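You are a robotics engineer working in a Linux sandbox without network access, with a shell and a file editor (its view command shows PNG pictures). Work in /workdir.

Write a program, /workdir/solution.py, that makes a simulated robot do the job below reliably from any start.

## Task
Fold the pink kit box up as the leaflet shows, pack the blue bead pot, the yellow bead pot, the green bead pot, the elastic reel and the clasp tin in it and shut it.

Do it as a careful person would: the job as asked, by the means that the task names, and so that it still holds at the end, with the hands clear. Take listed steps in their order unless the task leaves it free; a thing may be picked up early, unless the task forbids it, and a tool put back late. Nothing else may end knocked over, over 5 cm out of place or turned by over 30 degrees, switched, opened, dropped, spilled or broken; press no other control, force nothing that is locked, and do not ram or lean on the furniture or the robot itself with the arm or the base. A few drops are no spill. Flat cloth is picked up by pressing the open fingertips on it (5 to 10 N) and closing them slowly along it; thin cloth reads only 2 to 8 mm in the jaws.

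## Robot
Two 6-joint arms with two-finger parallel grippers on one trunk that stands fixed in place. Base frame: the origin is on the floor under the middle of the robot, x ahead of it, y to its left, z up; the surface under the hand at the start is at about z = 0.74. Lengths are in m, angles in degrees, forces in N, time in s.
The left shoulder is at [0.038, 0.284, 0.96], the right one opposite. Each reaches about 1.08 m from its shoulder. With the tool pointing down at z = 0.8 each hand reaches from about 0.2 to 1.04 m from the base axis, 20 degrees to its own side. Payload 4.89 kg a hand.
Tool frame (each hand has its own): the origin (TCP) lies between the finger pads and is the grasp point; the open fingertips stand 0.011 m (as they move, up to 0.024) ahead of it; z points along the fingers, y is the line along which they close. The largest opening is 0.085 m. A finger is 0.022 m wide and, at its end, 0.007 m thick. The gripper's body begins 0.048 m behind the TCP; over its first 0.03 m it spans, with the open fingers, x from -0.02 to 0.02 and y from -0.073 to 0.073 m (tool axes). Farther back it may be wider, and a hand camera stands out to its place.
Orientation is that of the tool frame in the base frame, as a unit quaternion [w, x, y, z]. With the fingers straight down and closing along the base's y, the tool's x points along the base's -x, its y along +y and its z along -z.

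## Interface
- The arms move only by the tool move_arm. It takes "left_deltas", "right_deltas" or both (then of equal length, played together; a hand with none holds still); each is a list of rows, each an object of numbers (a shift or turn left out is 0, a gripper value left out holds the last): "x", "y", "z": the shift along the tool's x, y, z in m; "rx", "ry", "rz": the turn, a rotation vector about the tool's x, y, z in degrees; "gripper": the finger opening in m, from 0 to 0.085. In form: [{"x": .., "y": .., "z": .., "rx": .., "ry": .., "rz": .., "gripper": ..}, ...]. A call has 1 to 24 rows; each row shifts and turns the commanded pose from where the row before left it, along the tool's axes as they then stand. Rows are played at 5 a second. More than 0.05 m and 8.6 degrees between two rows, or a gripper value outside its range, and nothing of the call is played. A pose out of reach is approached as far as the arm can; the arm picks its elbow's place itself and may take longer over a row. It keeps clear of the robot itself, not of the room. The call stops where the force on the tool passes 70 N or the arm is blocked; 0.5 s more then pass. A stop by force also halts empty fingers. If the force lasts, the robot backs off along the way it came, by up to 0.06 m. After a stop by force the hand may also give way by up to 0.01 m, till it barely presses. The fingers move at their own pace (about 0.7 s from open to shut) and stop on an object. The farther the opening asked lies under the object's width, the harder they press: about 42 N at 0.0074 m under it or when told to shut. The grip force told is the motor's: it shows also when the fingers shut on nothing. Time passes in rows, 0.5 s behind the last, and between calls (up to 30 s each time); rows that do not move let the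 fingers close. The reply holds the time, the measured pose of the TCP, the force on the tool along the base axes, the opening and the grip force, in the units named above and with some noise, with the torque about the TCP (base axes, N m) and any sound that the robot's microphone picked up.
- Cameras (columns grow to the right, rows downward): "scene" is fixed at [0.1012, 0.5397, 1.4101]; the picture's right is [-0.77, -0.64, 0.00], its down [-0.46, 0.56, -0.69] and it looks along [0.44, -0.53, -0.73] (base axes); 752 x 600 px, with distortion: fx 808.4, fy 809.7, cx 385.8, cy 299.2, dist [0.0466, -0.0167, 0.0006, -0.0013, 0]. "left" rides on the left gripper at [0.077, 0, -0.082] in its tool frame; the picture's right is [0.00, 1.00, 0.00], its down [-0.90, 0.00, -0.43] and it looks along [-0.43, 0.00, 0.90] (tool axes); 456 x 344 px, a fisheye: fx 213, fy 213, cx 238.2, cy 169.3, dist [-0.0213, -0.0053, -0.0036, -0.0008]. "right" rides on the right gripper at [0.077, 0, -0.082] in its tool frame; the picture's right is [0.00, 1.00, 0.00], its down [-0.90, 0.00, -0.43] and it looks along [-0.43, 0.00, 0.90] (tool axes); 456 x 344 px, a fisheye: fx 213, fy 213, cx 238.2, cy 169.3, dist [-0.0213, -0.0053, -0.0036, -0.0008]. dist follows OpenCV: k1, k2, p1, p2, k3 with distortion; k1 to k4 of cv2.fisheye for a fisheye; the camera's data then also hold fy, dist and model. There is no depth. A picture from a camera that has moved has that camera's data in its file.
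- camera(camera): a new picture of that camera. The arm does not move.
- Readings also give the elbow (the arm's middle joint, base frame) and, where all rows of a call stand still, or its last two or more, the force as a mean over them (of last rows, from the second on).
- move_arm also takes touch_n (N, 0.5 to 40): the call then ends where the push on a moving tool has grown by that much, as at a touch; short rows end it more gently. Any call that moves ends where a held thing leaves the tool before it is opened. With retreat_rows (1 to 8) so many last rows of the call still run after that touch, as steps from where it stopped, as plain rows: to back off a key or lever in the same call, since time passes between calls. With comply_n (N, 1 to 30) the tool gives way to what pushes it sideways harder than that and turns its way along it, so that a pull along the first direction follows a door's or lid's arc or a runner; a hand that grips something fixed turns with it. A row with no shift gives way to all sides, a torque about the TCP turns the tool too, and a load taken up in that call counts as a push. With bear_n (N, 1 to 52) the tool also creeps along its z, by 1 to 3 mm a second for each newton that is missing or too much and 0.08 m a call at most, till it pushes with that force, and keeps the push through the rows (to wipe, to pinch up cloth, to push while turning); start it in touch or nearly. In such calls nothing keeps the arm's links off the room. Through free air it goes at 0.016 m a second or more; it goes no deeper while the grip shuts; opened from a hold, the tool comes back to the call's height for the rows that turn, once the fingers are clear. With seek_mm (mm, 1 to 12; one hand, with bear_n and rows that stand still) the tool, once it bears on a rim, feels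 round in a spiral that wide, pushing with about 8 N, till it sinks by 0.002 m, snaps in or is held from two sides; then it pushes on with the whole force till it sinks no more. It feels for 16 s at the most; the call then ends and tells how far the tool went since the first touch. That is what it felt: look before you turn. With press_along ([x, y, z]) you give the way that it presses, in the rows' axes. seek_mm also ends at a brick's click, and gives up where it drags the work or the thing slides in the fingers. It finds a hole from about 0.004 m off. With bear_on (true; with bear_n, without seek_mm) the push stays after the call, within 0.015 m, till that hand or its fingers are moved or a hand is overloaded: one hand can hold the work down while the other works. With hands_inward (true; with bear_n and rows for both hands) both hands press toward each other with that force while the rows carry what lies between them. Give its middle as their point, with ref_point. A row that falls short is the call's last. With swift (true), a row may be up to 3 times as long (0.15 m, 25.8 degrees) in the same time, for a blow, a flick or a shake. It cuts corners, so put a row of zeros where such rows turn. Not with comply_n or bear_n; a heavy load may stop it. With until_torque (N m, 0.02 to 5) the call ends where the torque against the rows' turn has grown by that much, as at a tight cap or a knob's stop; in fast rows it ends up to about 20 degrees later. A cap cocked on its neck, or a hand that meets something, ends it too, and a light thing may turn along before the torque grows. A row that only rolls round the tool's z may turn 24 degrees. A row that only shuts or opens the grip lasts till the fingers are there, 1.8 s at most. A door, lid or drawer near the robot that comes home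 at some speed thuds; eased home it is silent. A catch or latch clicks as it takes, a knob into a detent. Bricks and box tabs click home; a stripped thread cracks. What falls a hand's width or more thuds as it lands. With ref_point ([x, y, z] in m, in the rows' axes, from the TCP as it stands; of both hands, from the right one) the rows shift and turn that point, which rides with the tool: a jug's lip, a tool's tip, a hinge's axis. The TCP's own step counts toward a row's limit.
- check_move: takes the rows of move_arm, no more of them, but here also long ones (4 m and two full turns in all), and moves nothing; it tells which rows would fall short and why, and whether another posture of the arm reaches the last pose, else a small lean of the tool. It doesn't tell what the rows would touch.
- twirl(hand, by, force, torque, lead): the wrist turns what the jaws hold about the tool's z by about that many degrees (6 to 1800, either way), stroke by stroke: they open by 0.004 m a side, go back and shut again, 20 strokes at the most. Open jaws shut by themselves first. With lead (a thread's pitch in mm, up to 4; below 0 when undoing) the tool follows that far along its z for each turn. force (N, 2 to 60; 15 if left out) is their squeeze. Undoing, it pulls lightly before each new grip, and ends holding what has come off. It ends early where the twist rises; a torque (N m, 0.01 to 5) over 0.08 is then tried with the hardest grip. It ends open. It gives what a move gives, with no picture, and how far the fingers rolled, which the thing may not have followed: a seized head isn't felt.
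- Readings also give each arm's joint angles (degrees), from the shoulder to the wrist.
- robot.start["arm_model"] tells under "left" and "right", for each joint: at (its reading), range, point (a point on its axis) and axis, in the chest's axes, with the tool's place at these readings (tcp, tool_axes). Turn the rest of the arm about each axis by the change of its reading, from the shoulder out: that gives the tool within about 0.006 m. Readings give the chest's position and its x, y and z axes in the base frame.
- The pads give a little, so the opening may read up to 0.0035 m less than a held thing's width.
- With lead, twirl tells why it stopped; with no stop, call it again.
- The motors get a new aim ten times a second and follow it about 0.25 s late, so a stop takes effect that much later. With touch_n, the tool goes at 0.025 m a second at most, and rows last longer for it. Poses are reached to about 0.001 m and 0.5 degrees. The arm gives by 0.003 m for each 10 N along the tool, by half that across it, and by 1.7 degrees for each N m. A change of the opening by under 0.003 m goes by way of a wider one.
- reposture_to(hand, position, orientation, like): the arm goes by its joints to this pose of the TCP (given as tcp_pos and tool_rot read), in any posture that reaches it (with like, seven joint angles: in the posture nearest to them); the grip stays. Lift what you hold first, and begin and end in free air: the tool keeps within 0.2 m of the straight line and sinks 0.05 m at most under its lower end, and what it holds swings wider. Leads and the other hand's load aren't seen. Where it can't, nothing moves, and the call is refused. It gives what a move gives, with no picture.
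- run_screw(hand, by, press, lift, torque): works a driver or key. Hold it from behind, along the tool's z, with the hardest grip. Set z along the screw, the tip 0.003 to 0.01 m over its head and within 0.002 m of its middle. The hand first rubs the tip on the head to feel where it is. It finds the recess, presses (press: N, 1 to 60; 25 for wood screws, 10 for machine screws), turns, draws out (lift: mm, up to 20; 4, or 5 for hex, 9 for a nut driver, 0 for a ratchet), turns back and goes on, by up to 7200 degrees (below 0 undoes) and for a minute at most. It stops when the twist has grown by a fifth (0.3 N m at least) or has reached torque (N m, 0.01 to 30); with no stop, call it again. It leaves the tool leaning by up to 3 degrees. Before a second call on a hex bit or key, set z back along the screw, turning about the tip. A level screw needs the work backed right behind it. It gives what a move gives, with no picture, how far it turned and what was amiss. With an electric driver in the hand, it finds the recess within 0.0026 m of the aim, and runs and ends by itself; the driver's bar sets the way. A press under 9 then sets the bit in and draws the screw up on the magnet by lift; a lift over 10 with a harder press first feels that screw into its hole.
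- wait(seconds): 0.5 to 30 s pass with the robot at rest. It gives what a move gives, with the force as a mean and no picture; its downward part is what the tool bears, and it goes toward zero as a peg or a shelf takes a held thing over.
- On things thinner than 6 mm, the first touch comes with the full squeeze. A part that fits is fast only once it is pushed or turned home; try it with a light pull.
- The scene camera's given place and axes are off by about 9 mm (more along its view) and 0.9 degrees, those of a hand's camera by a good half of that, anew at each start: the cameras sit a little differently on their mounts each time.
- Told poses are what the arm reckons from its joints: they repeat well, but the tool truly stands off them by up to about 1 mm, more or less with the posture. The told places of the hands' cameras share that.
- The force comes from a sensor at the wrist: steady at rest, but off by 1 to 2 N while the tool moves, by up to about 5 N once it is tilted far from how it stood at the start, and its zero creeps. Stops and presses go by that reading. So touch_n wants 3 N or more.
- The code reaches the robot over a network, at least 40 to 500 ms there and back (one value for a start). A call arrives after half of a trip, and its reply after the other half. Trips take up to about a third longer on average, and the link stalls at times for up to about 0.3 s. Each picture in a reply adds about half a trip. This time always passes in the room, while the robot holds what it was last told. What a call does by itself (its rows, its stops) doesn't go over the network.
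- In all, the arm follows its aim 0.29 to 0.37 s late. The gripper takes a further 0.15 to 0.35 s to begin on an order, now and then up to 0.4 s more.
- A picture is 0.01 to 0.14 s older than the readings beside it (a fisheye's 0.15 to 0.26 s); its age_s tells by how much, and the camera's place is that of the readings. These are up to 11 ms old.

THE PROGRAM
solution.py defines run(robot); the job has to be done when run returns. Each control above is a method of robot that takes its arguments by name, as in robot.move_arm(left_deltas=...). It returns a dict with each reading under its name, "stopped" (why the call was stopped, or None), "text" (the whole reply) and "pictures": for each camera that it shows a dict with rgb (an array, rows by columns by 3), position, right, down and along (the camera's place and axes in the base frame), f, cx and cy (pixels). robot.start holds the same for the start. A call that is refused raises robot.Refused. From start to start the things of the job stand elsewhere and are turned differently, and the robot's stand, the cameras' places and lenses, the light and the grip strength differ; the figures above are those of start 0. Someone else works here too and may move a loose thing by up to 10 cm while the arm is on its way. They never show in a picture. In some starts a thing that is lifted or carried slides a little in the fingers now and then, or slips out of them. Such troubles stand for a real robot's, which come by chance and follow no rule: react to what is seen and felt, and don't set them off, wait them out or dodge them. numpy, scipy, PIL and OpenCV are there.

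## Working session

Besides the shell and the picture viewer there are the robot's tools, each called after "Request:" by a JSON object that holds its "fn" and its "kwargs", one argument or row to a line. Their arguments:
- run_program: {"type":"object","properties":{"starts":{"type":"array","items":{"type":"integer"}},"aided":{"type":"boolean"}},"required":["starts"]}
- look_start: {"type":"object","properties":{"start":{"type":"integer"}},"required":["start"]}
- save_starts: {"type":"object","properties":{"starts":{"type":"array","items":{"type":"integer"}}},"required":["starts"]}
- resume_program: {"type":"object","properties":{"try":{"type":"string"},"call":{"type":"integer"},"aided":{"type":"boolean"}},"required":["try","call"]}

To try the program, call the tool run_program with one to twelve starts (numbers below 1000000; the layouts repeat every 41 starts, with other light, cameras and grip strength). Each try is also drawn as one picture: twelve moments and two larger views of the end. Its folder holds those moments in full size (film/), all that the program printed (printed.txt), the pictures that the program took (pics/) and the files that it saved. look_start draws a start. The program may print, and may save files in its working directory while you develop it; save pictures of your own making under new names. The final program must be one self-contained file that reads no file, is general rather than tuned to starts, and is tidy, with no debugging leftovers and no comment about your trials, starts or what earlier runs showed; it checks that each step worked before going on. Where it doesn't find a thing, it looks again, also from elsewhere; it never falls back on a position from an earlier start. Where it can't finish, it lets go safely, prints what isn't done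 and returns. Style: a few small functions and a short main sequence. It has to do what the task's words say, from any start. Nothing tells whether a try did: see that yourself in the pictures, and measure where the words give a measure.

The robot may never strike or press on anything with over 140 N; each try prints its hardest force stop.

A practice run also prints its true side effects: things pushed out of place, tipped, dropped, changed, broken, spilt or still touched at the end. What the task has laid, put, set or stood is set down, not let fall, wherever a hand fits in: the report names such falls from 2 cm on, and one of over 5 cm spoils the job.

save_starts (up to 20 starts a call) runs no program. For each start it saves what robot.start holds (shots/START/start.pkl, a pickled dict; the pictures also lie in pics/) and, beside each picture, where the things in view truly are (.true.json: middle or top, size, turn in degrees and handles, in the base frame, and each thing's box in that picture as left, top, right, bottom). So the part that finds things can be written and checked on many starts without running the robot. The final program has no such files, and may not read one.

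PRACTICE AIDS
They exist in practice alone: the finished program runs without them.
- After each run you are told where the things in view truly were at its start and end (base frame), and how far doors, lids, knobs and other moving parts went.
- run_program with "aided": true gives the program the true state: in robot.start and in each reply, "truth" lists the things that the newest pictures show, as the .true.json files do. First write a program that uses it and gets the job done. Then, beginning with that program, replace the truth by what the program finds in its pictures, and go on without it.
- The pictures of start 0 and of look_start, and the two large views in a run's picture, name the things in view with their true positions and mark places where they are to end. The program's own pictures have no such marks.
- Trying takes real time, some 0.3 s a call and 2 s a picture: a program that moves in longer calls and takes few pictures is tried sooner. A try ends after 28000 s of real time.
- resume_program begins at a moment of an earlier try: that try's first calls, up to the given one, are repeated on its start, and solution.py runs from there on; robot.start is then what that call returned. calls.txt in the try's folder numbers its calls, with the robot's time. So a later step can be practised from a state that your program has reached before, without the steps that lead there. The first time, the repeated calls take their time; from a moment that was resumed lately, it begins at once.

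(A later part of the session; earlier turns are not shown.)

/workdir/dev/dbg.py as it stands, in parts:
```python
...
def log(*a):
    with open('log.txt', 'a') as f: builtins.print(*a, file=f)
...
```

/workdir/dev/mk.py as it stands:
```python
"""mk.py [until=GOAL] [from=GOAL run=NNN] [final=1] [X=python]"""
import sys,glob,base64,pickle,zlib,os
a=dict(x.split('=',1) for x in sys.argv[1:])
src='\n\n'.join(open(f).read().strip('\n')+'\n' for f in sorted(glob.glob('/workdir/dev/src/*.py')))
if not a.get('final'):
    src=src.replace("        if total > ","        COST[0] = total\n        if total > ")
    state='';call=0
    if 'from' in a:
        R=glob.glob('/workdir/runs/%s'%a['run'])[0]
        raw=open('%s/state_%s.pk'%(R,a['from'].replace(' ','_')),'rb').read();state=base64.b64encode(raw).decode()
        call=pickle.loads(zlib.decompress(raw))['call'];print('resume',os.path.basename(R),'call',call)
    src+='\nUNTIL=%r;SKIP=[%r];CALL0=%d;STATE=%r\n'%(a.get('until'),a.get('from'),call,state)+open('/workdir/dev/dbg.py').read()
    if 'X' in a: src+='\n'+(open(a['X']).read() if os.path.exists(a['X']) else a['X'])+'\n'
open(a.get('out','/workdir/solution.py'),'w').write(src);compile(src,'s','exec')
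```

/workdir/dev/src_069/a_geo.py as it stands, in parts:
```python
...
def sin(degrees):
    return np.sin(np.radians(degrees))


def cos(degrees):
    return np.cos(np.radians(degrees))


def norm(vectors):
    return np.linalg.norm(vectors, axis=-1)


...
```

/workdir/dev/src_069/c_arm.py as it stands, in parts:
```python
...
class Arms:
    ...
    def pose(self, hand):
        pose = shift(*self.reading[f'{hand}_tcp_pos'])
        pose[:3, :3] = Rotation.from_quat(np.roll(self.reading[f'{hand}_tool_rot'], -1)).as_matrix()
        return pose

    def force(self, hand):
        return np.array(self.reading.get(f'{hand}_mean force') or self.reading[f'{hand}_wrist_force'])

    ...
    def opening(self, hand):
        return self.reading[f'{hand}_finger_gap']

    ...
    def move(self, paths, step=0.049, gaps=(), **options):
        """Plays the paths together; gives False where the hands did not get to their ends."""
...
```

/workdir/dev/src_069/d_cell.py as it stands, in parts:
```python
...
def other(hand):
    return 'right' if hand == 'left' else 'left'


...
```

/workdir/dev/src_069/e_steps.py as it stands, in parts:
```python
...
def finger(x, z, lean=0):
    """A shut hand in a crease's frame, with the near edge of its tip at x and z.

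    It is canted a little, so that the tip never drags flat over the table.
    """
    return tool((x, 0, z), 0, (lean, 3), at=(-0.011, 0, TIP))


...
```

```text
truly, at the end (base frame, m): pink kit box middle [0.389, 0.057, 0.741], turned -179.0 degrees; pink kit box inside top [0.389, 0.055, 0.743], turned -179.0 degrees; orange t-shirt middle [0.437, 0.424, 0.77], its own corners (two of the hem, then the upper outer ends) [[0.455, 0.416, 0.745], [0.421, 0.475, 0.745], [0.399, 0.511, 0.749], [0.503, 0.351, 0.745]], the middle of its top edge [0.437, 0.539, 0.745], 24% lying open; grey basket middle [0.43, 0.44, 0.76], turned -90.0 degrees; pink kit box wall top middle [0.388, 0.135, 0.792], turned to 82.3 degrees (shut 90.0, open 0.0); pink kit box front wall middle [0.387, 0.139, 0.767], turned to 89.5 degrees (shut 90.0, open 0.0); pink kit box lid flap middle [0.388, 0.127, 0.773], turned to 87.7 degrees (shut 90.0, open 0.0); pink kit box inner wall middle [0.388, 0.132, 0.768], turned to 96.8 degrees (shut 90.0, open 0.0); pink kit box right front ear middle [0.34, 0.135, 0.767], turned to 89.6 degrees (shut 90.0, open 0.0)
truly, parts that move: pink kit box left lid wing turns from 90 (shut) to 0 (open) degrees: 0 at the start, 0 to 150.6 on the way, 90 at the end; pink kit box left front ear turns from 90 (shut) to 0 (open) degrees: -0 at the start, -44.7 to 167.8 on the way, 89.6 at the end; pink kit box left back ear turns from 90 (shut) to 0 (open) degrees: 0 at the start, -44.7 to 167.9 on the way, 89.4 at the end; pink kit box lid turns from 90 (shut) to 0 (open) degrees: 0 at the start, -1.3 to 91.9 on the way, 91.9 at the end; pink kit box lid flap turns from 90 (shut) to 0 (open) degrees: 0 at the start, 0 to 143.7 on the way, 87.7 at the end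; pink kit box back wall turns from 90 (shut) to 0 (open) degrees: -0 at the start, -0.2 to 35.8 on the way, 35.7 at the end; pink kit box inner wall turns from 90 (shut) to 0 (open) degrees: 0 at the start, 0 to 99.6 on the way, 96.8 at the end; pink kit box wall top turns from 90 (shut) to 0 (open) degrees: -0 at the start, -0 to 97.4 on the way, 82.3 at the end
The box is packed and shut.

start 130: the program ran to its end; ended at 716 s after 305 calls; force stops 0; side effects: none; picture: runs/069_start130/film.png
truly, at the start (base frame, m): pink kit box middle [0.424, -0.003, 0.741], turned 170.0 degrees; bead pot middle [0.627, 0.129, 0.748], turned -69.0 degrees; pink kit box inside top [0.424, -0.005, 0.743], turned 170.0 degrees; bead pot middle [0.611, -0.144, 0.748], turned -86.0 degrees; bead pot middle [0.598, -0.017, 0.748], turned -41.0 degrees; elastic reel middle [0.546, -0.283, 0.748], turned -65.0 degrees; clasp tin middle [0.576, -0.215, 0.748], turned -16.0 degrees; pink kit box left lid wing middle [0.476, -0.228, 0.741], turned to 0.0 degrees (shut 90.0, open 0.0); pink kit box lid flap middle [0.369, -0.303, 0.741], turned to 0.0 degrees (shut 90.0, open 0.0); pink kit box lid middle [0.386, -0.208, 0.741], turned to 0.0 degrees (shut 90.0, open 0.0); pink kit box left front ear middle [0.543, 0.084, 0.741], turned to -0.0 degrees (shut 90.0, open 0.0); pink kit box left back ear middle [0.505, -0.126, 0.741], turned to 0.0 degrees (shut 90.0, open 0.0); leaflet middle [0.786, -0.042, 0.873], turned -87.0 degrees; pink kit box inner wall middle [0.453, 0.157, 0.741], turned to 0.0 degrees (shut 90.0, open 0.0); orange t-shirt middle [0.487, 0.374, 0.77], its own corners (two of the hem, then the upper outer ends) [[0.505, 0.367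, 0.745], [0.471, 0.425, 0.745], [0.449, 0.461, 0.749], [0.553, 0.301, 0.745]], the middle of its top edge [0.487, 0.489, 0.745], 24% lying open; pink kit box wall top middle [0.448, 0.13, 0.741], turned to -0.0 degrees (shut 90.0, open 0.0)
truly, at the end (base frame, m): orange t-shirt middle [0.487, 0.374, 0.77], its own corners (two of the hem, then the upper outer ends) [[0.505, 0.367, 0.745], [0.471, 0.425, 0.745], [0.449, 0.461, 0.749], [0.553, 0.301, 0.745]], the middle of its top edge [0.487, 0.489, 0.745], 24% lying open; grey basket middle [0.48, 0.39, 0.76], turned -90.0 degrees; pink kit box wall top middle [0.433, 0.107, 0.792], turned to 82.6 degrees (shut 90.0, open 0.0); pink kit box front wall middle [0.434, 0.11, 0.767], turned to 89.5 degrees (shut 90.0, open 0.0); pink kit box inner wall middle [0.433, 0.103, 0.768], turned to 96.5 degrees (shut 90.0, open 0.0); pink kit box lid flap middle [0.433, 0.099, 0.771], turned to 87.2 degrees (shut 90.0, open 0.0)
truly, parts that move: pink kit box left lid wing turns from 90 (shut) to 0 (open) degrees: 0 at the start, 0 to 155.5 on the way, 92.9 at the end; pink kit box lid flap turns from 90 (shut) to 0 (open) degrees: 0 at the start, 0 to 141.5 on the way, 87.2 at the end; pink kit box lid turns from 90 (shut) to 0 (open) degrees: 0 at the start, 0 to 92.5 on the way, 92.5 at the end; pink kit box left front ear turns from 90 (shut) to 0 (open) degrees: -0 at the start, -27.9 to 167 on the way, 89.6 at the end; pink kit box left back ear turns from 90 (shut) to 0 (open) degrees: 0 at the start, -27.9 to 168.1 on the way, 89.4 at the end; pink kit box inner wall turns from 90 (shut) to 0 (open) degrees: 0 at the start, 0 to 99.4 on the way, 96.5 at the end; pink kit box wall top turns from 90 (shut)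 to 0 (open) degrees: -0 at the start, -0 to 97.1 on the way, 82.6 at the end; pink kit box front wall turns from 90 (shut) to 0 (open) degrees: -0 at the start, -0.1 to 90.6 on the way, 89.5 at the end
The box is packed and shut.

start 133: the program ran to its end; ended at 743 s after 299 calls; force stops 0; side effects: none; picture: runs/069_start133/film.png
truly, at the start (base frame, m): pink kit box middle [0.663, 0.104, 0.741], turned 123.0 degrees; bead pot middle [0.88, 0.057, 0.748], turned 4.0 degrees; pink kit box inside top [0.662, 0.103, 0.743], turned 123.0 degrees; bead pot middle [0.82, -0.005, 0.748], turned -123.0 degrees; bead pot middle [0.758, -0.056, 0.748], turned -155.0 degrees; elastic reel middle [0.68, -0.093, 0.748], turned -152.0 degrees; clasp tin middle [0.614, -0.156, 0.748], turned 179.0 degrees; pink kit box right side middle [0.608, 0.189, 0.741], turned to -0.0 degrees (shut 90.0, open 0.0); pink kit box right back ear middle [0.519, 0.13, 0.741], turned to 0.0 degrees (shut 90.0, open 0.0); pink kit box right front ear middle [0.698, 0.248, 0.741], turned to -0.0 degrees (shut 90.0, open 0.0); pink kit box back wall middle [0.574, 0.045, 0.741], turned to -0.0 degrees (shut 90.0, open 0.0); pink kit box right lid wing middle [0.437, 0.064, 0.741], turned to 0.0 degrees (shut 90.0, open 0.0); pink kit box front wall middle [0.753, 0.162, 0.741], turned to -0.0 degrees (shut 90.0, open 0.0); pink kit box left lid wing middle [0.537, -0.089, 0.741], turned to 0.0 degrees (shut 90.0, open 0.0); pink kit box wall top middle [0.776, 0.178, 0.741], turned to -0.0 degrees (shut 90.0, open 0.0); leaflet middle [0.855, -0.231, 0.873], turned -127.0 degrees
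truly, at the end (base frame, m): pink kit box right lid wing middle [0.569, 0.162, 0.773], turned to 91.7 degrees (shut 90.0, open 0.0); pink kit box right side middle [0.569, 0.169, 0.767], turned to 89.4 degrees (shut 90.0, open 0.0)
truly, parts that move: pink kit box right side turns from 90 (shut) to 0 (open) degrees: -0 at the start, -0 to 146.6 on the way, 89.4 at the end; pink kit box right back ear turns from 90 (shut) to 0 (open) degrees: 0 at the start, -27.9 to 168.8 on the way, 88.4 at the end; pink kit box right front ear turns from 90 (shut) to 0 (open) degrees: -0 at the start, -27.9 to 172 on the way, 89.6 at the end; pink kit box back wall turns from 90 (shut) to 0 (open) degrees: -0 at the start, -0.2 to 34.5 on the way, 34.5 at the end; pink kit box right lid wing turns from 90 (shut) to 0 (open) degrees: 0 at the start, 0 to 153.3 on the way, 91.7 at the end; pink kit box front wall turns from 90 (shut) to 0 (open) degrees: -0 at the start, -0.1 to 90.5 on the way, 89.5 at the end; pink kit box left lid wing turns from 90 (shut) to 0 (open) degrees: 0 at the start, 0 to 153.8 on the way, 92 at the end; pink kit box wall top turns from 90 (shut) to 0 (open) degrees: -0 at the start, -0 to 96.6 on the way, 81.9 at the end
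The box is packed and shut.

start 138: the program ran to its end; ended at 697 s after 299 calls; force stops 0; side effects: none; picture: runs/069_start138/film.png
truly, at the start (base frame, m): pink kit box middle [0.41, 0.131, 0.741], turned -170.0 degrees; bead pot middle [0.579, 0.194, 0.748], turned -147.0 degrees; pink kit box inside top [0.41, 0.129, 0.743], turned -170.0 degrees; bead pot middle [0.619, 0.126, 0.748], turned -122.0 degrees; bead pot middle [0.611, 0.057, 0.748], turned -142.0 degrees; elastic reel middle [0.62, -0.052, 0.748], turned 122.0 degrees; clasp tin middle [0.563, -0.2, 0.748], turned 106.0 degrees; pink kit box lid flap middle [0.463, -0.169, 0.741], turned to 0.0 degrees (shut 90.0, open 0.0); pink kit box left lid wing middle [0.536, -0.061, 0.741], turned to 0.0 degrees (shut 90.0, open 0.0); pink kit box left front ear middle [0.491, 0.254, 0.741], turned to -0.0 degrees (shut 90.0, open 0.0); orange t-shirt middle [0.487, 0.474, 0.77], its own corners (two of the hem, then the upper outer ends) [[0.505, 0.466, 0.745], [0.471, 0.525, 0.745], [0.449, 0.561, 0.749], [0.553, 0.401, 0.745]], the middle of its top edge [0.487, 0.589, 0.745], 24% lying open; pink kit box lid middle [0.446, -0.074, 0.741], turned to 0.0 degrees (shut 90.0, open 0.0); pink kit box left side middle [0.51, 0.149, 0.741], turned to -0.0 degrees (shut 90.0, open 0.0); grey basket middle [0.48, 0.49, 0.76], turned -90.0 degrees; pink kit box wall top middle [0.386, 0.264, 0.741], turned to -0.0 degrees (shut 90.0, open 0.0); pink kit box inner wall middle [0.381, 0.292, 0.741], turned to 0.0 degrees (shut 90.0, open 0.0)
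truly, at the end (base frame, m): pink kit box middle [0.41, 0.06, 0.741], turned -165.0 degrees; pink kit box inside top [0.411, 0.059, 0.743], turned -165.0 degrees; orange t-shirt middle [0.487, 0.474, 0.77], its own corners (two of the hem, then the upper outer ends) [[0.505, 0.466, 0.745], [0.471, 0.525, 0.745], [0.449, 0.561, 0.749], [0.553, 0.401, 0.745]], the middle of its top edge [0.487, 0.589, 0.745], 24% lying open; grey basket middle [0.48, 0.49, 0.76], turned -90.0 degrees; pink kit box wall top middle [0.39, 0.136, 0.792], turned to 87.4 degrees (shut 90.0, open 0.0); pink kit box front wall middle [0.389, 0.139, 0.767], turned to 89.4 degrees (shut 90.0, open 0.0); pink kit box inner wall middle [0.391, 0.132, 0.767], turned to 91.8 degrees (shut 90.0, open 0.0); pink kit box lid flap middle [0.392, 0.128, 0.771], turned to 87.0 degrees (shut 90.0, open 0.0)
truly, parts that move: pink kit box lid flap turns from 90 (shut) to 0 (open) degrees: 0 at the start, 0 to 141.6 on the way, 87 at the end; pink kit box left lid wing turns from 90 (shut) to 0 (open) degrees: 0 at the start, 0 to 154.4 on the way, 92.3 at the end; pink kit box left front ear turns from 90 (shut) to 0 (open) degrees: -0 at the start, -27.9 to 170.2 on the way, 89.6 at the end; pink kit box lid turns from 90 (shut) to 0 (open) degrees: 0 at the start, -1.7 to 92.7 on the way, 92.7 at the end; pink kit box left side turns from 90 (shut) to 0 (open) degrees: -0 at the start, -0 to 146.7 on the way, 89.7 at the end; pink kit box wall top turns from 90 (shut) to 0 (open) degrees: -0 at the start, -0 to 98 on the way, 87.4 at the end; pink kit box inner wall turns from 90 (shut) to 0 (open) degrees: 0 at the start, 0 to 101.2 on the way, 91.8 at the end; pink kit box front wall turns from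 90 (shut) to 0 (open) degrees: -0 at the start, -0.2 to 90.5 on the way, 89.4 at the end
blue bead pot packed: the fingers missed the blue bead pot
The box is packed and shut.

start 150: the program ran to its end; ended at 750 s after 293 calls; force stops 1, the hardest at 70 N; side effects: none; picture: runs/069_start150/film.png
truly, at the start (base frame, m): pink kit box middle [0.37, 0.03, 0.741], turned 178.0 degrees; bead pot middle [0.61, 0.217, 0.748], turned -71.0 degrees; pink kit box inside top [0.37, 0.028, 0.743], turned 178.0 degrees; bead pot middle [0.629, 0.288, 0.748], turned -15.0 degrees; bead pot middle [0.605, 0.049, 0.748], turned 178.0 degrees; elastic reel middle [0.599, 0.114, 0.748], turned 28.0 degrees; clasp tin middle [0.571, -0.09, 0.748], turned 111.0 degrees; orange t-shirt middle [0.487, 0.474, 0.77], its own corners (two of the hem, then the upper outer ends) [[0.505, 0.466, 0.745], [0.471, 0.525, 0.745], [0.449, 0.561, 0.749], [0.553, 0.401, 0.745]], the middle of its top edge [0.487, 0.589, 0.745], 24% lying open; grey basket middle [0.48, 0.49, 0.76], turned -90.0 degrees; leaflet middle [0.78, 0.02, 0.873], turned -99.0 degrees; pink kit box left lid wing middle [0.452, -0.185, 0.741], turned to 0.0 degrees (shut 90.0, open 0.0); pink kit box left back ear middle [0.467, -0.081, 0.741], turned to 0.0 degrees (shut 90.0, open 0.0); pink kit box left side middle [0.472, 0.026, 0.741], turned to -0.0 degrees (shut 90.0, open 0.0); pink kit box lid middle [0.361, -0.178, 0.741], turned to 0.0 degrees (shut 90.0, open 0.0); pink kit box lid flap middle [0.357, -0.275, 0.741], turned to -0.0 degrees (shut 90.0, open 0.0); pink kit box back wall middle [0.365, -0.077, 0.741], turned to -0.0 degrees (shut 90.0, open 0.0)
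truly, at the end (base frame, m): pink kit box middle [0.389, 0.041, 0.741], turned -179.0 degrees; pink kit box inside top [0.389, 0.039, 0.743], turned -179.0 degrees; orange t-shirt middle [0.487, 0.474, 0.77], its own corners (two of the hem, then the upper outer ends) [[0.505, 0.466, 0.745], [0.471, 0.525, 0.745], [0.449, 0.561, 0.749], [0.553, 0.401, 0.745]], the middle of its top edge [0.487, 0.589, 0.745], 24% lying open; grey basket middle [0.48, 0.49, 0.76], turned -90.0 degrees; pink kit box wall top middle [0.387, 0.119, 0.792], turned to 81.8 degrees (shut 90.0, open 0.0); pink kit box front wall middle [0.387, 0.122, 0.767], turned to 89.5 degrees (shut 90.0, open 0.0); pink kit box inner wall middle [0.387, 0.115, 0.768], turned to 97.3 degrees (shut 90.0, open 0.0); pink kit box lid flap middle [0.387, 0.111, 0.771], turned to 87.2 degrees (shut 90.0, open 0.0); pink kit box right front ear middle [0.34, 0.118, 0.767], turned to 89.6 degrees (shut 90.0, open 0.0)
truly, parts that move: pink kit box left lid wing turns from 90 (shut) to 0 (open) degrees: 0 at the start, 0 to 155.3 on the way, 92.9 at the end; pink kit box left back ear turns from 90 (shut) to 0 (open) degrees: 0 at the start, -28 to 169.5 on the way, 89.4 at the end; pink kit box left side turns from 90 (shut) to 0 (open) degrees: -0 at the start, -0 to 146.8 on the way, 89.6 at the end; pink kit box lid turns from 90 (shut) to 0 (open) degrees: 0 at the start, -1.5 to 92.4 on the way, 92.4 at the end; pink kit box lid flap turns from 90 (shut) to 0 (open) degrees: -0 at the start, -0 to 144.7 on the way, 87.2 at the end; pink kit box back wall turns from 90 (shut) to 0 (open) degrees: -0 at the start, -0.1 to 37 on the way, 37 at the end; pink kit box inner wall turns from 90 (shut) to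 0 (open) degrees: 0 at the start, 0 to 101.8 on the way, 97.3 at the end; pink kit box wall top turns from 90 (shut) to 0 (open) degrees: -0 at the start, -0 to 96.6 on the way, 81.8 at the end
right side up: stopped in row 14 (left hand): the force on the tool passed its limit at 70 N (the readings are from after the stop); the commanded pose is now the measured one
The box is packed and shut.

start 155: the program ran to its end; ended at 675 s after 293 calls; force stops 0; side effects: none; picture: runs/069_start155/film.png
truly, at the start (base frame, m): pink kit box middle [0.425, 0.013, 0.741], turned -179.0 degrees; bead pot middle [0.56, 0.255, 0.748], turned 164.0 degrees; pink kit box inside top [0.425, 0.011, 0.743], turned -179.0 degrees; bead pot middle [0.601, 0.151, 0.748], turned -125.0 degrees; bead pot middle [0.597, 0.046, 0.748], turned 159.0 degrees; elastic reel middle [0.632, -0.039, 0.748], turned -80.0 degrees; clasp tin middle [0.632, -0.172, 0.748], turned 91.0 degrees; orange t-shirt middle [0.487, 0.474, 0.77], its own corners (two of the hem, then the upper outer ends) [[0.505, 0.466, 0.745], [0.471, 0.525, 0.745], [0.449, 0.561, 0.749], [0.553, 0.401, 0.745]], the middle of its top edge [0.487, 0.589, 0.745], 24% lying open; grey basket middle [0.48, 0.49, 0.76], turned -90.0 degrees; pink kit box left lid wing middle [0.519, -0.197, 0.741], turned to 0.0 degrees (shut 90.0, open 0.0); pink kit box lid flap middle [0.429, -0.292, 0.741], turned to -0.0 degrees (shut 90.0, open 0.0); pink kit box lid middle [0.427, -0.195, 0.741], turned to -0.0 degrees (shut 90.0, open 0.0); pink kit box left back ear middle [0.528, -0.092, 0.741], turned to 0.0 degrees (shut 90.0, open 0.0); leaflet middle [0.785, 0.071, 0.873], turned -89.0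 degrees; pink kit box back wall middle [0.426, -0.094, 0.741], turned to -0.0 degrees (shut 90.0, open 0.0); pink kit box left front ear middle [0.525, 0.122, 0.741], turned to -0.0 degrees (shut 90.0, open 0.0)
truly, at the end (base frame, m): pink kit box middle [0.438, 0.007, 0.741], turned -176.0 degrees; orange t-shirt middle [0.487, 0.474, 0.77], its own corners (two of the hem, then the upper outer ends) [[0.505, 0.466, 0.745], [0.471, 0.525, 0.745], [0.449, 0.561, 0.749], [0.553, 0.401, 0.745]], the middle of its top edge [0.487, 0.589, 0.745], 24% lying open; grey basket middle [0.48, 0.49, 0.76], turned -90.0 degrees; pink kit box wall top middle [0.432, 0.086, 0.792], turned to 82.4 degrees (shut 90.0, open 0.0); pink kit box front wall middle [0.431, 0.089, 0.767], turned to 89.5 degrees (shut 90.0, open 0.0)
truly, parts that move: pink kit box left lid wing turns from 90 (shut) to 0 (open) degrees: 0 at the start, 0 to 154.3 on the way, 92.3 at the end; pink kit box lid flap turns from 90 (shut) to 0 (open) degrees: -0 at the start, -0 to 143.7 on the way, 87.4 at the end; pink kit box lid turns from 90 (shut) to 0 (open) degrees: -0 at the start, -0.2 to 92.3 on the way, 92.3 at the end; pink kit box left back ear turns from 90 (shut) to 0 (open) degrees: 0 at the start, -27.9 to 166.7 on the way, 89.4 at the end; pink kit box back wall turns from 90 (shut) to 0 (open) degrees: -0 at the start, -0.1 to 35.2 on the way, 35.2 at the end; pink kit box left front ear turns from 90 (shut) to 0 (open) degrees: -0 at the start, -27.9 to 168.1 on the way, 89.6 at the end; pink kit box inner wall turns from 90 (shut) to 0 (open) degrees: -0 at the start, -0 to 99.8 on the way, 96.7 at the end; pink kit box wall top turns from 90 (shut) to 0 (open) degrees: -0 at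 the start, -0 to 96.9 on the way, 82.4 at the end
The box is packed and shut.
```

View /workdir/runs/069_start150/film.png

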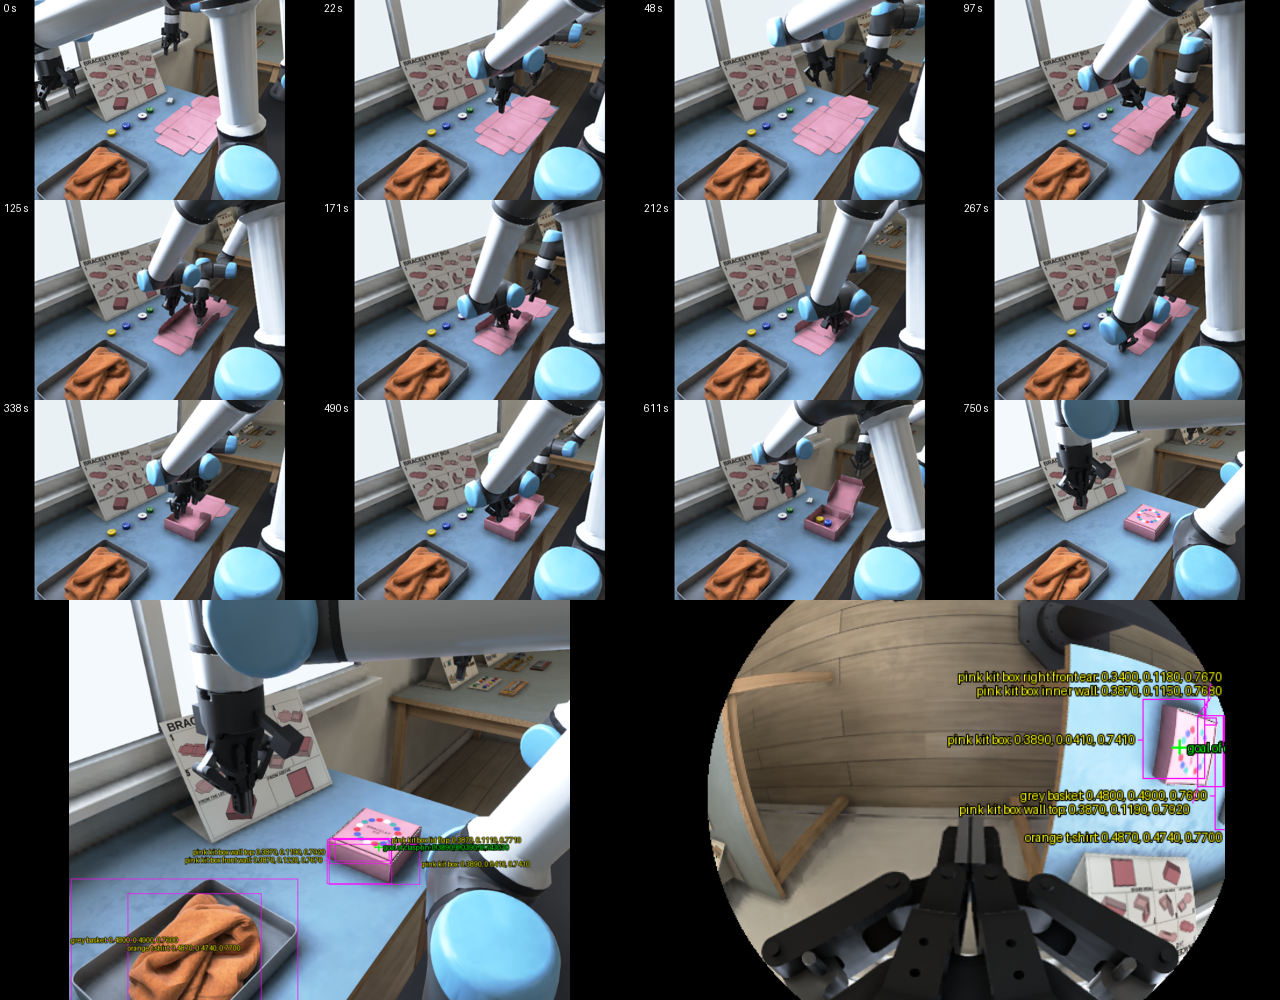

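```bash
cd /workdir; sed -n 1,50p runs/069_start150/calls.txt | tr '\n' ';'; ls runs/069_start150 runs/069_start150/film
```

```text
1 0.2 s camera;2 0.8 s camera;3 5.2 s move_arm;4 5.5 s camera;5 6.1 s camera;6 11.5 s move_arm;7 11.8 s camera;8 12.3 s camera;9 15.9 s move_arm;10 16.2 s camera;11 16.8 s camera;12 21.8 s move_arm;13 22.1 s camera;14 22.7 s camera;15 30.9 s move_arm;16 31.2 s camera;17 31.7 s camera;18 34.6 s move_arm;19 36.6 s move_arm;20 39.0 s move_arm;21 42.6 s move_arm;22 45.2 s move_arm;23 47.8 s move_arm;24 48.2 s camera;25 48.7 s camera;26 52.3 s move_arm;27 52.7 s camera;28 53.2 s camera;29 55.9 s move_arm;30 57.9 s move_arm;31 60.3 s move_arm;32 65.3 s move_arm;33 67.9 s move_arm;34 73.5 s move_arm;35 75.5 s move_arm;36 91.3 s wait;37 94.7 s move_arm;38 96.5 s move_arm;39 96.8 s camera;40 97.4 s camera;41 102.2 s move_arm;42 102.5 s camera;43 103.0 s camera;44 105.7 s move_arm;45 107.5 s wait;46 109.5 s move_arm;47 111.9 s move_arm;48 116.9 s move_arm;49 119.5 s move_arm;50 125.1 s move_arm;runs/069_start150:
calls.txt
film
film.png
pics
printed.txt
solution.py

runs/069_start150/film:
00_0s.png
01_22s.png
02_48s.png
03_97s.png
04_125s.png
05_171s.png
06_212s.png
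07_267s.png
08_338s.png
09_490s.png
10_611s.png
11_750s.png
```

```bash
cd /workdir && python3 dev/mk.py until="right side up" && sed -n 1,200p dev/dbg.py
```

```text
# ======== dev add-on
import builtins, pickle, time, traceback, base64, zlib
np.set_printoptions(precision=1, suppress=True, linewidth=250)
def log(*a):
    with open('log.txt', 'a') as f: builtins.print(*a, file=f)
def print(*a):
    builtins.print(*a); log('PRINT', *a)
def short(n): return ''.join(w[0] for w in n.split()) if ' ' in n else n
class Spy:
    def __init__(s, r):
        s.r, s.start, s.Refused, s.n, s.t, s.truth, s.items = r, r.start, r.Refused, CALL0, 0, {}, []
        s.note(r.start); s.last = r.start
    def note(s, rep):
        s.t = rep.get('time_s', s.t)
        for t in rep.get('truth', []):
            s.truth[t['name'].replace('pink kit box ', '').replace('lid wing', 'wing').replace('lid flap', 'flap')] = dict(t, n=s.n)
            if t['name'] in ('bead pot', 'elastic reel', 'clasp tin'): s.items.append((s.n, t))
    def __getattr__(s, name):
        def call(**k):
            rep = getattr(s.r, name)(**k); s.n += 1; s.note(rep)
            if name != 'camera':
                s.last = rep
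                who = [f.name for f in traceback.extract_stack()[-7:-1] if f.name not in ('move', 'follow', 'attempt', 'run', 'dev_attempt')]
                with open('moves.txt', 'a') as f:
                    builtins.print(s.n, s.t, '>'.join(who[-3:]), *['%s%d F%s g%.4f' % (h[0], len(k.get(h + '_deltas', [])), np.array(rep[h + '_wrist_force']), rep[h + '_finger_gap']) for h in HANDS], file=f)
                extra = [l for l in rep['text'].split('\n') if l and not l.startswith(('time_s', 'left_', 'right_', 'chest', 'left joints', 'right joints', 'taken', 'stops so far'))]
                if extra: log('  [%d]' % s.n, who[-2:], ' | '.join(extra)[:250])
            return rep
        return call
def compare(cell, tag, seen=()):
    spy = cell.arms.robot; out = '  %d %s' % (spy.n, tag)
    fresh = {k: t for k, t in spy.truth.items() if t['n'] >= spy.n - 1}
    b = fresh.get('pink kit box')
    if b:
        D = np.linalg.inv(shift(*b['centre'][:2], TABLE) @ turn(Z, b['yaw'])) @ cell.box.pose
        out += ' err%s' % np.array([D[0, 3] * 1e3, D[1, 3] * 1e3, np.degrees(np.arctan2(D[1, 0], D[0, 0]))])
    if hasattr(cell, 'was'):
        D = np.linalg.inv(cell.was) @ cell.box.pose
        v = np.array([D[0, 3] * 1e3, D[1, 3] * 1e3, np.degrees(np.arctan2(D[1, 0], D[0, 0]))])
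        if abs(v).max() > 1.5: out += ' moved%s' % v
    cell.was = cell.box.pose
    old = cell.__dict__.setdefault('old', {})
    for n, a in cell.box.angles.items():
        t = fresh.get(n, {}).get('now'); o = old.setdefault(n, [0, 0])
        if abs(a - o[0]) > 3 or (t is not None and abs(t - o[1]) > 2):
            out += ' %s=%.0f/%s' % (short(n), a, '?' if t is None else '%.0f' % t); old[n] = [a, o[1] if t is None else t]
    for n in seen:
        its = [t for k, t in spy.items if k >= spy.n - 10 and t['name'] in n]
        out += ' %s' % n[:3] + (':%.0f' % (1e3 * min(norm(t['centre'][:2] - seen[n][:2, 3]) for t in its)) if its else '')
    log(out)
LOOKS = []
def dev_look(self, *hands, _look=Cell.look, **k):
    spy, seen, tag = self.arms.robot, (), 'lookFAIL'
    rec = dict(call=spy.n + 1, hands=hands, box=(self.box.pose, self.box.angles), loose=k.get('loose', ()), gaps=[self.arms.opening(h) for h in hands], things=dict(self.things), packed=dict(self.packed))
    try:
        seen = _look(self, *hands, **k); tag = 'look'; return seen
    finally:
        compare(self, tag)
        LOOKS.append(dict(rec, truth={k: t for k, t in spy.truth.items() if t['n'] >= rec['call']}, items=[t for n, t in spy.items if n >= rec['call']]))
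        pickle.dump(LOOKS, open('looks.pk', 'wb'))
Cell.look = dev_look
def dev_choose(self, *a, _c=Cell.choose):
    t0 = time.process_time(); hand, way, stand = _c(self, *a)
    S = np.linalg.inv(self.box.pose) @ stand
    log('  %d choose %s spin %.0f at %s | other tip %s lean %s yaw %.0f | cost %.1f (%.1fs)' % (self.arms.robot.n, hand, np.degrees(np.arctan2(way[1][1, 0], way[1][0, 0])), way[0][:2, 3] * 100, carry(S, Z * TIP) * 100, np.degrees(np.arcsin(-S[:2, 2])).round(), np.degrees(np.arctan2(S[1, 0], S[0, 0])), COST[0], time.process_time() - t0))
    return hand, way, stand
Cell.choose = dev_choose
COST = [0]
def dev_note(self, pictures, _n=Cell.note_things):
    seen = _n(self, pictures)
    if traceback.extract_stack()[-2].name in ('pick', 'find_things'): compare(self, 'note', seen)
    return seen
Cell.note_things = dev_note
def dev_settle(self, hands, _s=Arms.settle):
    m = self.miss(hands); aim = dict(self.aim); _s(self, hands)
    if m > .003: log('  %d settle %.1f ->' % (self.robot.n, m * 1e3), *[(self.aim[h] - aim[h])[:3, 3] * 1e3 for h in hands])
Arms.settle = dev_settle
def dev_attempt(cell, goal, room, step, arguments, _a=attempt):
    spy = cell.arms.robot
    if SKIP[0]:
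        if goal != SKIP[0]: return True
        SKIP[0] = None
        st = pickle.loads(zlib.decompress(base64.b64decode(STATE)))
        cell.arms.aim, cell.arms.gap, cell.holder, cell.things = st['aim'], st['gap'], st['holder'], st['things']
        cell.packed = st.get('packed', {}); cell.arms.clicks = st.get('clicks', 0)
        for h in HANDS: cell.mounts[h][:] = st['mounts'][h]
        cell.box = Box(*st['box']); cell.ground = Ground.__new__(Ground); cell.ground.__dict__.update(st['ground'])
        cell.ground.chart = Chart.__new__(Chart); cell.ground.chart.__dict__.update(st['chart'])
    if cell.ground:
        st = dict(aim=cell.arms.aim, gap=cell.arms.gap, holder=cell.holder, things=cell.things, packed=cell.packed, clicks=cell.arms.clicks, mounts=cell.mounts, box=(cell.box.pose, cell.box.angles), call=spy.n,
                  ground={k: np.float32(v) for k, v in cell.ground.__dict__.items() if k != 'chart'}, chart=cell.ground.chart.__dict__)
        open('state_%s.pk' % goal.replace(' ', '_'), 'wb').write(zlib.compress(pickle.dumps(st)))
    if goal == UNTIL: raise StopIteration
    log('== %s  call %d t %.0f real %.0f' % (goal, spy.n, spy.t, time.time() - T0))
    ok = _a(cell, goal, room, step, arguments)
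    if goal == 'blank found' and ok: compare(cell, 'survey', cell.things); log('  mounts', *[m * [1e3, 1e3, 1e3, 1, 1, 1] for m in cell.mounts.values()])
    return ok
attempt = dev_attempt
def park(cell, _p=park):
    _p(cell); spy = cell.arms.robot
    if not spy.truth or not cell.box: return
    spy.camera(camera='scene'); T = spy.truth
    log('FINAL', *['%s%.0f' % (short(n), T[n]['now']) for n in PANELS if n in T])
    for l in LOOKS[::-1]:
        b = l['truth'].get('pink kit box')
        if not b: continue
        F = np.linalg.inv(shift(*b['centre'][:2], TABLE) @ turn(Z, b['yaw']))
        its = sorted({t['name'][0] + '%.0f,%.0f,%.0f' % tuple(carry(F, t['centre']) * 1e3) for t in l['items']})
        if len(its) >= 5: log('FINAL', l['call'], *its); break
def run(robot, _run=run):
    global T0; T0 = time.time()
    try: _run(Spy(robot))
    except StopIteration: pass
    except Exception: log(traceback.format_exc()[-1500:])
    log('end real %.0f' % (time.time() - T0), time.strftime('%T', time.gmtime(T0)))
```

```bash
cd /workdir && python3 dev/mk.py until="left side up"
```

```text
(no output)
```

Request:
{"fn": "run_program", "kwargs": {
  "starts": [150],
  "aided": true
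}}

```text
start 150: the program ran to its end; ended at 99 s after 40 calls; force stops 1, the hardest at 70 N; side effects: none; picture: runs/070_start150/film.png
truly, at the start (base frame, m): pink kit box middle [0.37, 0.03, 0.741], turned 178.0 degrees; bead pot middle [0.61, 0.217, 0.748], turned -71.0 degrees; pink kit box inside top [0.37, 0.028, 0.743], turned 178.0 degrees; bead pot middle [0.629, 0.288, 0.748], turned -15.0 degrees; bead pot middle [0.605, 0.049, 0.748], turned 178.0 degrees; elastic reel middle [0.599, 0.114, 0.748], turned 28.0 degrees; clasp tin middle [0.571, -0.09, 0.748], turned 111.0 degrees; orange t-shirt middle [0.487, 0.474, 0.77], its own corners (two of the hem, then the upper outer ends) [[0.505, 0.466, 0.745], [0.471, 0.525, 0.745], [0.449, 0.561, 0.749], [0.553, 0.401, 0.745]], the middle of its top edge [0.487, 0.589, 0.745], 24% lying open; grey basket middle [0.48, 0.49, 0.76], turned -90.0 degrees; leaflet middle [0.78, 0.02, 0.873], turned -99.0 degrees; pink kit box left lid wing middle [0.452, -0.185, 0.741], turned to 0.0 degrees (shut 90.0, open 0.0); pink kit box left back ear middle [0.467, -0.081, 0.741], turned to 0.0 degrees (shut 90.0, open 0.0); pink kit box left side middle [0.472, 0.026, 0.741], turned to -0.0 degrees (shut 90.0, open 0.0); pink kit box lid middle [0.361, -0.178, 0.741], turned to 0.0 degrees (shut 90.0, open 0.0); pink kit box lid flap middle [0.357, -0.275, 0.741], turned to -0.0 degrees (shut 90.0, open 0.0); pink kit box back wall middle [0.365, -0.077, 0.741], turned to -0.0 degrees (shut 90.0, open 0.0)
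truly, at the end (base frame, m): pink kit box middle [0.383, 0.036, 0.741], turned 179.0 degrees; bead pot middle [0.61, 0.217, 0.748], turned -71.0 degrees; pink kit box inside top [0.383, 0.035, 0.743], turned 179.0 degrees; bead pot middle [0.629, 0.288, 0.748], turned -15.0 degrees; bead pot middle [0.605, 0.049, 0.748], turned 178.0 degrees; elastic reel middle [0.599, 0.114, 0.748], turned 28.0 degrees; clasp tin middle [0.571, -0.09, 0.748], turned 111.0 degrees; pink kit box right side middle [0.306, 0.038, 0.767], turned to 88.5 degrees (shut 90.0, open 0.0); pink kit box front wall middle [0.386, 0.143, 0.742], turned to 0.1 degrees (shut 90.0, open 0.0); pink kit box left side middle [0.485, 0.034, 0.742], turned to 0.2 degrees (shut 90.0, open 0.0); pink kit box right front ear middle [0.3, 0.144, 0.766], turned to -17.9 degrees (shut 90.0, open 0.0); pink kit box right back ear middle [0.295, -0.067, 0.766], turned to -17.8 degrees (shut 90.0, open 0.0); pink kit box left front ear middle [0.487, 0.141, 0.742], turned to 0.1 degrees (shut 90.0, open 0.0); pink kit box wall top middle [0.386, 0.171, 0.742], turned to -0.0 degrees (shut 90.0, open 0.0); pink kit box inner wall middle [0.387, 0.199, 0.742], turned to -0.0 degrees (shut 90.0, open 0.0); pink kit box back wall middle [0.381, -0.071, 0.741], turned to 0.0 degrees (shut 90.0, open 0.0)
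truly, parts that move: pink kit box left lid wing turns from 90 (shut) to 0 (open) degrees: 0 at the start, 0 to 0 on the way, 0 at the end; pink kit box left back ear turns from 90 (shut) to 0 (open) degrees: 0 at the start, 0 to 0 on the way, 0 at the end; pink kit box left side turns from 90 (shut) to 0 (open) degrees: -0 at the start, -0 to 0.2 on the way, 0.2 at the end; pink kit box lid turns from 90 (shut) to 0 (open) degrees: 0 at the start, 0 to 0 on the way, 0 at the end; pink kit box lid flap turns from 90 (shut) to 0 (open) degrees: -0 at the start, -0 to -0 on the way, -0 at the end; pink kit box back wall turns from 90 (shut) to 0 (open) degrees: -0 at the start, -0 to 0.1 on the way, 0 at the end; pink kit box inner wall turns from 90 (shut) to 0 (open) degrees: 0 at the start, 0 to 0 on the way, -0 at the end; pink kit box wall top turns from 90 (shut) to 0 (open) degrees: -0 at the start, -0 to -0 on the way, -0 at the end
right side up: stopped in row 14 (left hand): the force on the tool passed its limit at 70 N (the readings are from after the stop); the commanded pose is now the measured one
```

```bash
cd /workdir && R=$(ls -d runs/*_start150 | tail -1); cat $R/log.txt | cut -c1-250; cat $R/moves.txt; cp dev/final_069.py solution.py
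```

```text
== blank found  call 0 t 0 real 0
  14 survey err[ 0.  -0.7 -0.4] cla:1 ela:1 blu:2 gre:1 yel:3
  mounts [ 1.9 -2.7  3.2 -0.6  0.3  0. ] [ 1.6  5.7  5.7 -0.3 -0.3 -0.4]
== right side up  call 14 t 22 real 27
  14 choose right spin 0 at [7.6 2. ] | other tip [-3.1 -2.5  0.5] lean [-10. -17.] yaw -30 | cost 1.6 (0.5s)
  17 look err[ 0.2 -0.8 -0.5]
  [21] ['fold_up', 'pry_up'] stopped in row 14 (left hand): the force on the tool passed its limit at 70 N (the readings are from after the stop); the commanded pose is now the measured one
PRINT right side up: stopped in row 14 (left hand): the force on the tool passed its limit at 70 N (the readings are from after the stop); the commanded pose is now the measured one
  25 look err[ 0.1 -1.7  0. ] moved[-9.9 -7.3  0.5]
  25 choose right spin 0 at [7.6 0. ] | other tip [-3.1 -2.6  0.6] lean [-14. -26.] yaw -30 | cost 1.4 (0.4s)
  28 look err[-0.  -1.4 -0.2]
  40 look err[ 0.1 -1.  -0.5] moved[-2.8  0.2  0.7] rs=88/88 rfe=-18/-18 rbe=-17/-18
end real 96 23:34:41
3 5.2 find_box>look_round>travel l14 F[-0.2  0.3  0.8] g0.0000 r14 F[-0.4 -0.5 -0.2] g0.0000
6 11.4 find_box>look_round>travel l21 F[0.  0.7 0.1] g0.0000 r21 F[-0.3  0.1 -0.2] g0.0000
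9 15.9 find_box>look_round>travel l12 F[-0.6 -0.3  0.8] g0.0000 r12 F[-0.3 -0.4 -0.3] g0.0000
12 22.2 survey>look_round>travel l7 F[-0.8  1.3  0.5] g0.0000 r7 F[ 0.2 -0.1 -0.2] g0.0000
15 31.8 begin_held>begin>travel l10 F[-0.4  0.3  0.6] g0.0000 r10 F[ 0.2 -0.7 -0.6] g0.0000
18 35.4 fold_up>begin_held>land l5 F[-0.1  1.   0.6] g0.0000 r5 F[ 0.1 -0.2  0.3] g0.0000
19 37.4 fold_up>begin_held>land l5 F[0.3 1.  0.7] g0.0000 r5 F[ 0.1 -0.3 -0.1] g0.0000
20 39.8 fold_up>begin_held l7 F[-7.2  3.9 35.3] g0.0000 r0 F[-0.3 -0.4  0.2] g0.0000
21 43.4 fold_up>pry_up l0 F[-0.6  0.9  0. ] g0.0017 r20 F[0.3 0.  0. ] g0.0000
22 46.0 let_go l1 F[-0.5  0.6  3.4] g0.0468 r0 F[ 0.6 -0.2  0.1] g0.0000
23 48.6 let_go>lift l8 F[ 0.3  0.3 -0.4] g0.0456 r8 F[-0.6 -0.5 -0.7] g0.0000
26 53.1 begin_held>begin>travel l6 F[0.1 0.2 0.8] g0.0000 r6 F[-0.2 -0.6  0.3] g0.0000
29 56.7 fold_up>begin_held>land l5 F[0.9 1.5 0.2] g0.0000 r5 F[-0.4  0.1 -0.2] g0.0000
30 58.7 fold_up>begin_held>land l5 F[0.5 0.9 1.1] g0.0000 r5 F[-0.3 -0.3  0.1] g0.0000
31 61.1 fold_up>begin_held l7 F[-8.6  1.3 38.6] g0.0000 r0 F[-0.3 -0.3 -0.1] g0.0000
32 66.1 fold_up>pry_up l0 F[ 0.8  1.6 35. ] g0.0000 r20 F[-15.9  -2.    4.3] g0.0000
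33 68.7 fold_up>pry_up l0 F[ 0.5  1.1 35.7] g0.0000 r8 F[-0.2 -0.8  0.7] g0.0000
34 74.3 fold_up>pry_up>push l0 F[ 1.7  1.4 35.4] g0.0000 r23 F[-5.   1.  -0.5] g0.0000
35 76.3 fold_up l0 F[ 2.3  1.3 34.5] g0.0000 r5 F[-13.6  -0.9  16.5] g0.0000
36 92.1 fold_up>wait l0 F[ 2.7  1.2 35. ] g0.0000 r0 F[-6.6 -0.2  9.7] g0.0000
37 95.5 fold_up l0 F[ 2.6  1.  35. ] g0.0000 r12 F[ 0.5 -1.1 -0.3] g0.0000
38 97.3 fold_up>lift l4 F[0.5 0.6 0.6] g0.0000 r4 F[-0.2 -0.3 -0.4] g0.0000
```

```bash
cd /workdir && cat > dev/x_pry.py <<'E'
def pry_up(job, reach, _p=pry_up):
    arms=job.cell.arms; bite,z=0.009,-0.0007
    path=[finger(reach + 0.004, z)]+[finger(reach+0.004-k*0.013/5,z) for k in range(1,5)]+[finger(reach * cos(a) - bite, reach * sin(a) + z) for a in range(0, 37, 3)]
    R=(job.cell.box.pose@job.frame)[:3,:3]
    for i,p in enumerate(path):
        job.move([p],step=0.003)
        log(i,'work',arms.force(job.hand)@R,'hold',arms.force(other(job.hand))@R,'%.0f'%norm(arms.force(other(job.hand))),[(arms.pose(h)-arms.aim[h])[:3,3]@R*1e3 for h in (job.hand,other(job.hand))],arms.opening(other(job.hand)))
    raise StopIteration
E
python3 dev/mk.py from="right side up" run=070_start150 X=dev/x_pry.py
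```

```text
resume 070_start150 call 14
```

Request:
{"fn": "resume_program", "kwargs": {
  "try": "070_start150",
  "call": 14,
  "aided": true
}}

```text
start 150: the program ran to its end; ended at 88 s after 44 calls; force stops 1, the hardest at 70 N; side effects: kit box is still touched; kit box right side is still touched; picture: runs/071_start150/film.png
truly, at the start (base frame, m): pink kit box middle [0.37, 0.03, 0.741], turned 178.0 degrees; bead pot middle [0.61, 0.217, 0.748], turned -71.0 degrees; pink kit box inside top [0.37, 0.028, 0.743], turned 178.0 degrees; bead pot middle [0.629, 0.288, 0.748], turned -15.0 degrees; bead pot middle [0.605, 0.049, 0.748], turned 178.0 degrees; elastic reel middle [0.599, 0.114, 0.748], turned 28.0 degrees; clasp tin middle [0.571, -0.09, 0.748], turned 111.0 degrees; orange t-shirt middle [0.487, 0.474, 0.77], its own corners (two of the hem, then the upper outer ends) [[0.505, 0.466, 0.745], [0.471, 0.525, 0.745], [0.449, 0.561, 0.749], [0.553, 0.401, 0.745]], the middle of its top edge [0.487, 0.589, 0.745], 24% lying open; grey basket middle [0.48, 0.49, 0.76], turned -90.0 degrees; leaflet middle [0.78, 0.02, 0.873], turned -99.0 degrees; pink kit box left lid wing middle [0.452, -0.185, 0.741], turned to 0.0 degrees (shut 90.0, open 0.0); pink kit box left back ear middle [0.467, -0.081, 0.741], turned to 0.0 degrees (shut 90.0, open 0.0); pink kit box left side middle [0.472, 0.026, 0.741], turned to -0.0 degrees (shut 90.0, open 0.0); pink kit box lid middle [0.361, -0.178, 0.741], turned to 0.0 degrees (shut 90.0, open 0.0); pink kit box lid flap middle [0.357, -0.275, 0.741], turned to -0.0 degrees (shut 90.0, open 0.0); pink kit box back wall middle [0.365, -0.077, 0.741], turned to -0.0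 degrees (shut 90.0, open 0.0)
truly, at the end (base frame, m): pink kit box middle [0.385, 0.037, 0.741], turned 178.0 degrees; bead pot middle [0.61, 0.217, 0.748], turned -71.0 degrees; pink kit box inside top [0.385, 0.036, 0.743], turned 178.0 degrees; bead pot middle [0.629, 0.288, 0.748], turned -15.0 degrees; bead pot middle [0.605, 0.049, 0.748], turned 178.0 degrees; elastic reel middle [0.599, 0.114, 0.748], turned 28.0 degrees; clasp tin middle [0.571, -0.09, 0.748], turned 111.0 degrees; pink kit box right side middle [0.288, 0.04, 0.756], turned to 35.0 degrees (shut 90.0, open 0.0); pink kit box left side middle [0.487, 0.034, 0.742], turned to 0.2 degrees (shut 90.0, open 0.0); pink kit box front wall middle [0.388, 0.144, 0.741], turned to 0.0 degrees (shut 90.0, open 0.0); pink kit box left front ear middle [0.49, 0.142, 0.742], turned to 0.1 degrees (shut 90.0, open 0.0); pink kit box wall top middle [0.389, 0.172, 0.742], turned to -0.0 degrees (shut 90.0, open 0.0); pink kit box right back ear middle [0.285, -0.066, 0.756], turned to 0.0 degrees (shut 90.0, open 0.0); pink kit box right front ear middle [0.291, 0.147, 0.756], turned to -0.0 degrees (shut 90.0, open 0.0); pink kit box inner wall middle [0.39, 0.2, 0.742], turned to -0.0 degrees (shut 90.0, open 0.0); pink kit box back wall middle [0.382, -0.069, 0.741], turned to 0.1 degrees (shut 90.0, open 0.0)
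truly, parts that move: pink kit box left lid wing turns from 90 (shut) to 0 (open) degrees: 0 at the start, 0 to 0 on the way, 0 at the end; pink kit box left back ear turns from 90 (shut) to 0 (open) degrees: 0 at the start, 0 to 0 on the way, 0 at the end; pink kit box left side turns from 90 (shut) to 0 (open) degrees: -0 at the start, -0 to 0.2 on the way, 0.2 at the end; pink kit box lid turns from 90 (shut) to 0 (open) degrees: 0 at the start, 0 to 0 on the way, 0 at the end; pink kit box lid flap turns from 90 (shut) to 0 (open) degrees: -0 at the start, -0 to -0 on the way, -0 at the end; pink kit box back wall turns from 90 (shut) to 0 (open) degrees: -0 at the start, -0 to 0.1 on the way, 0.1 at the end; pink kit box inner wall turns from 90 (shut) to 0 (open) degrees: 0 at the start, 0 to 0 on the way, -0 at the end; pink kit box wall top turns from 90 (shut) to 0 (open) degrees: -0 at the start, -0 to -0 on the way, -0 at the end
right side up: stopped in row 1 (left hand): the force on the tool passed its limit at 70 N (the readings are from after the stop); the commanded pose is now the measured one
```

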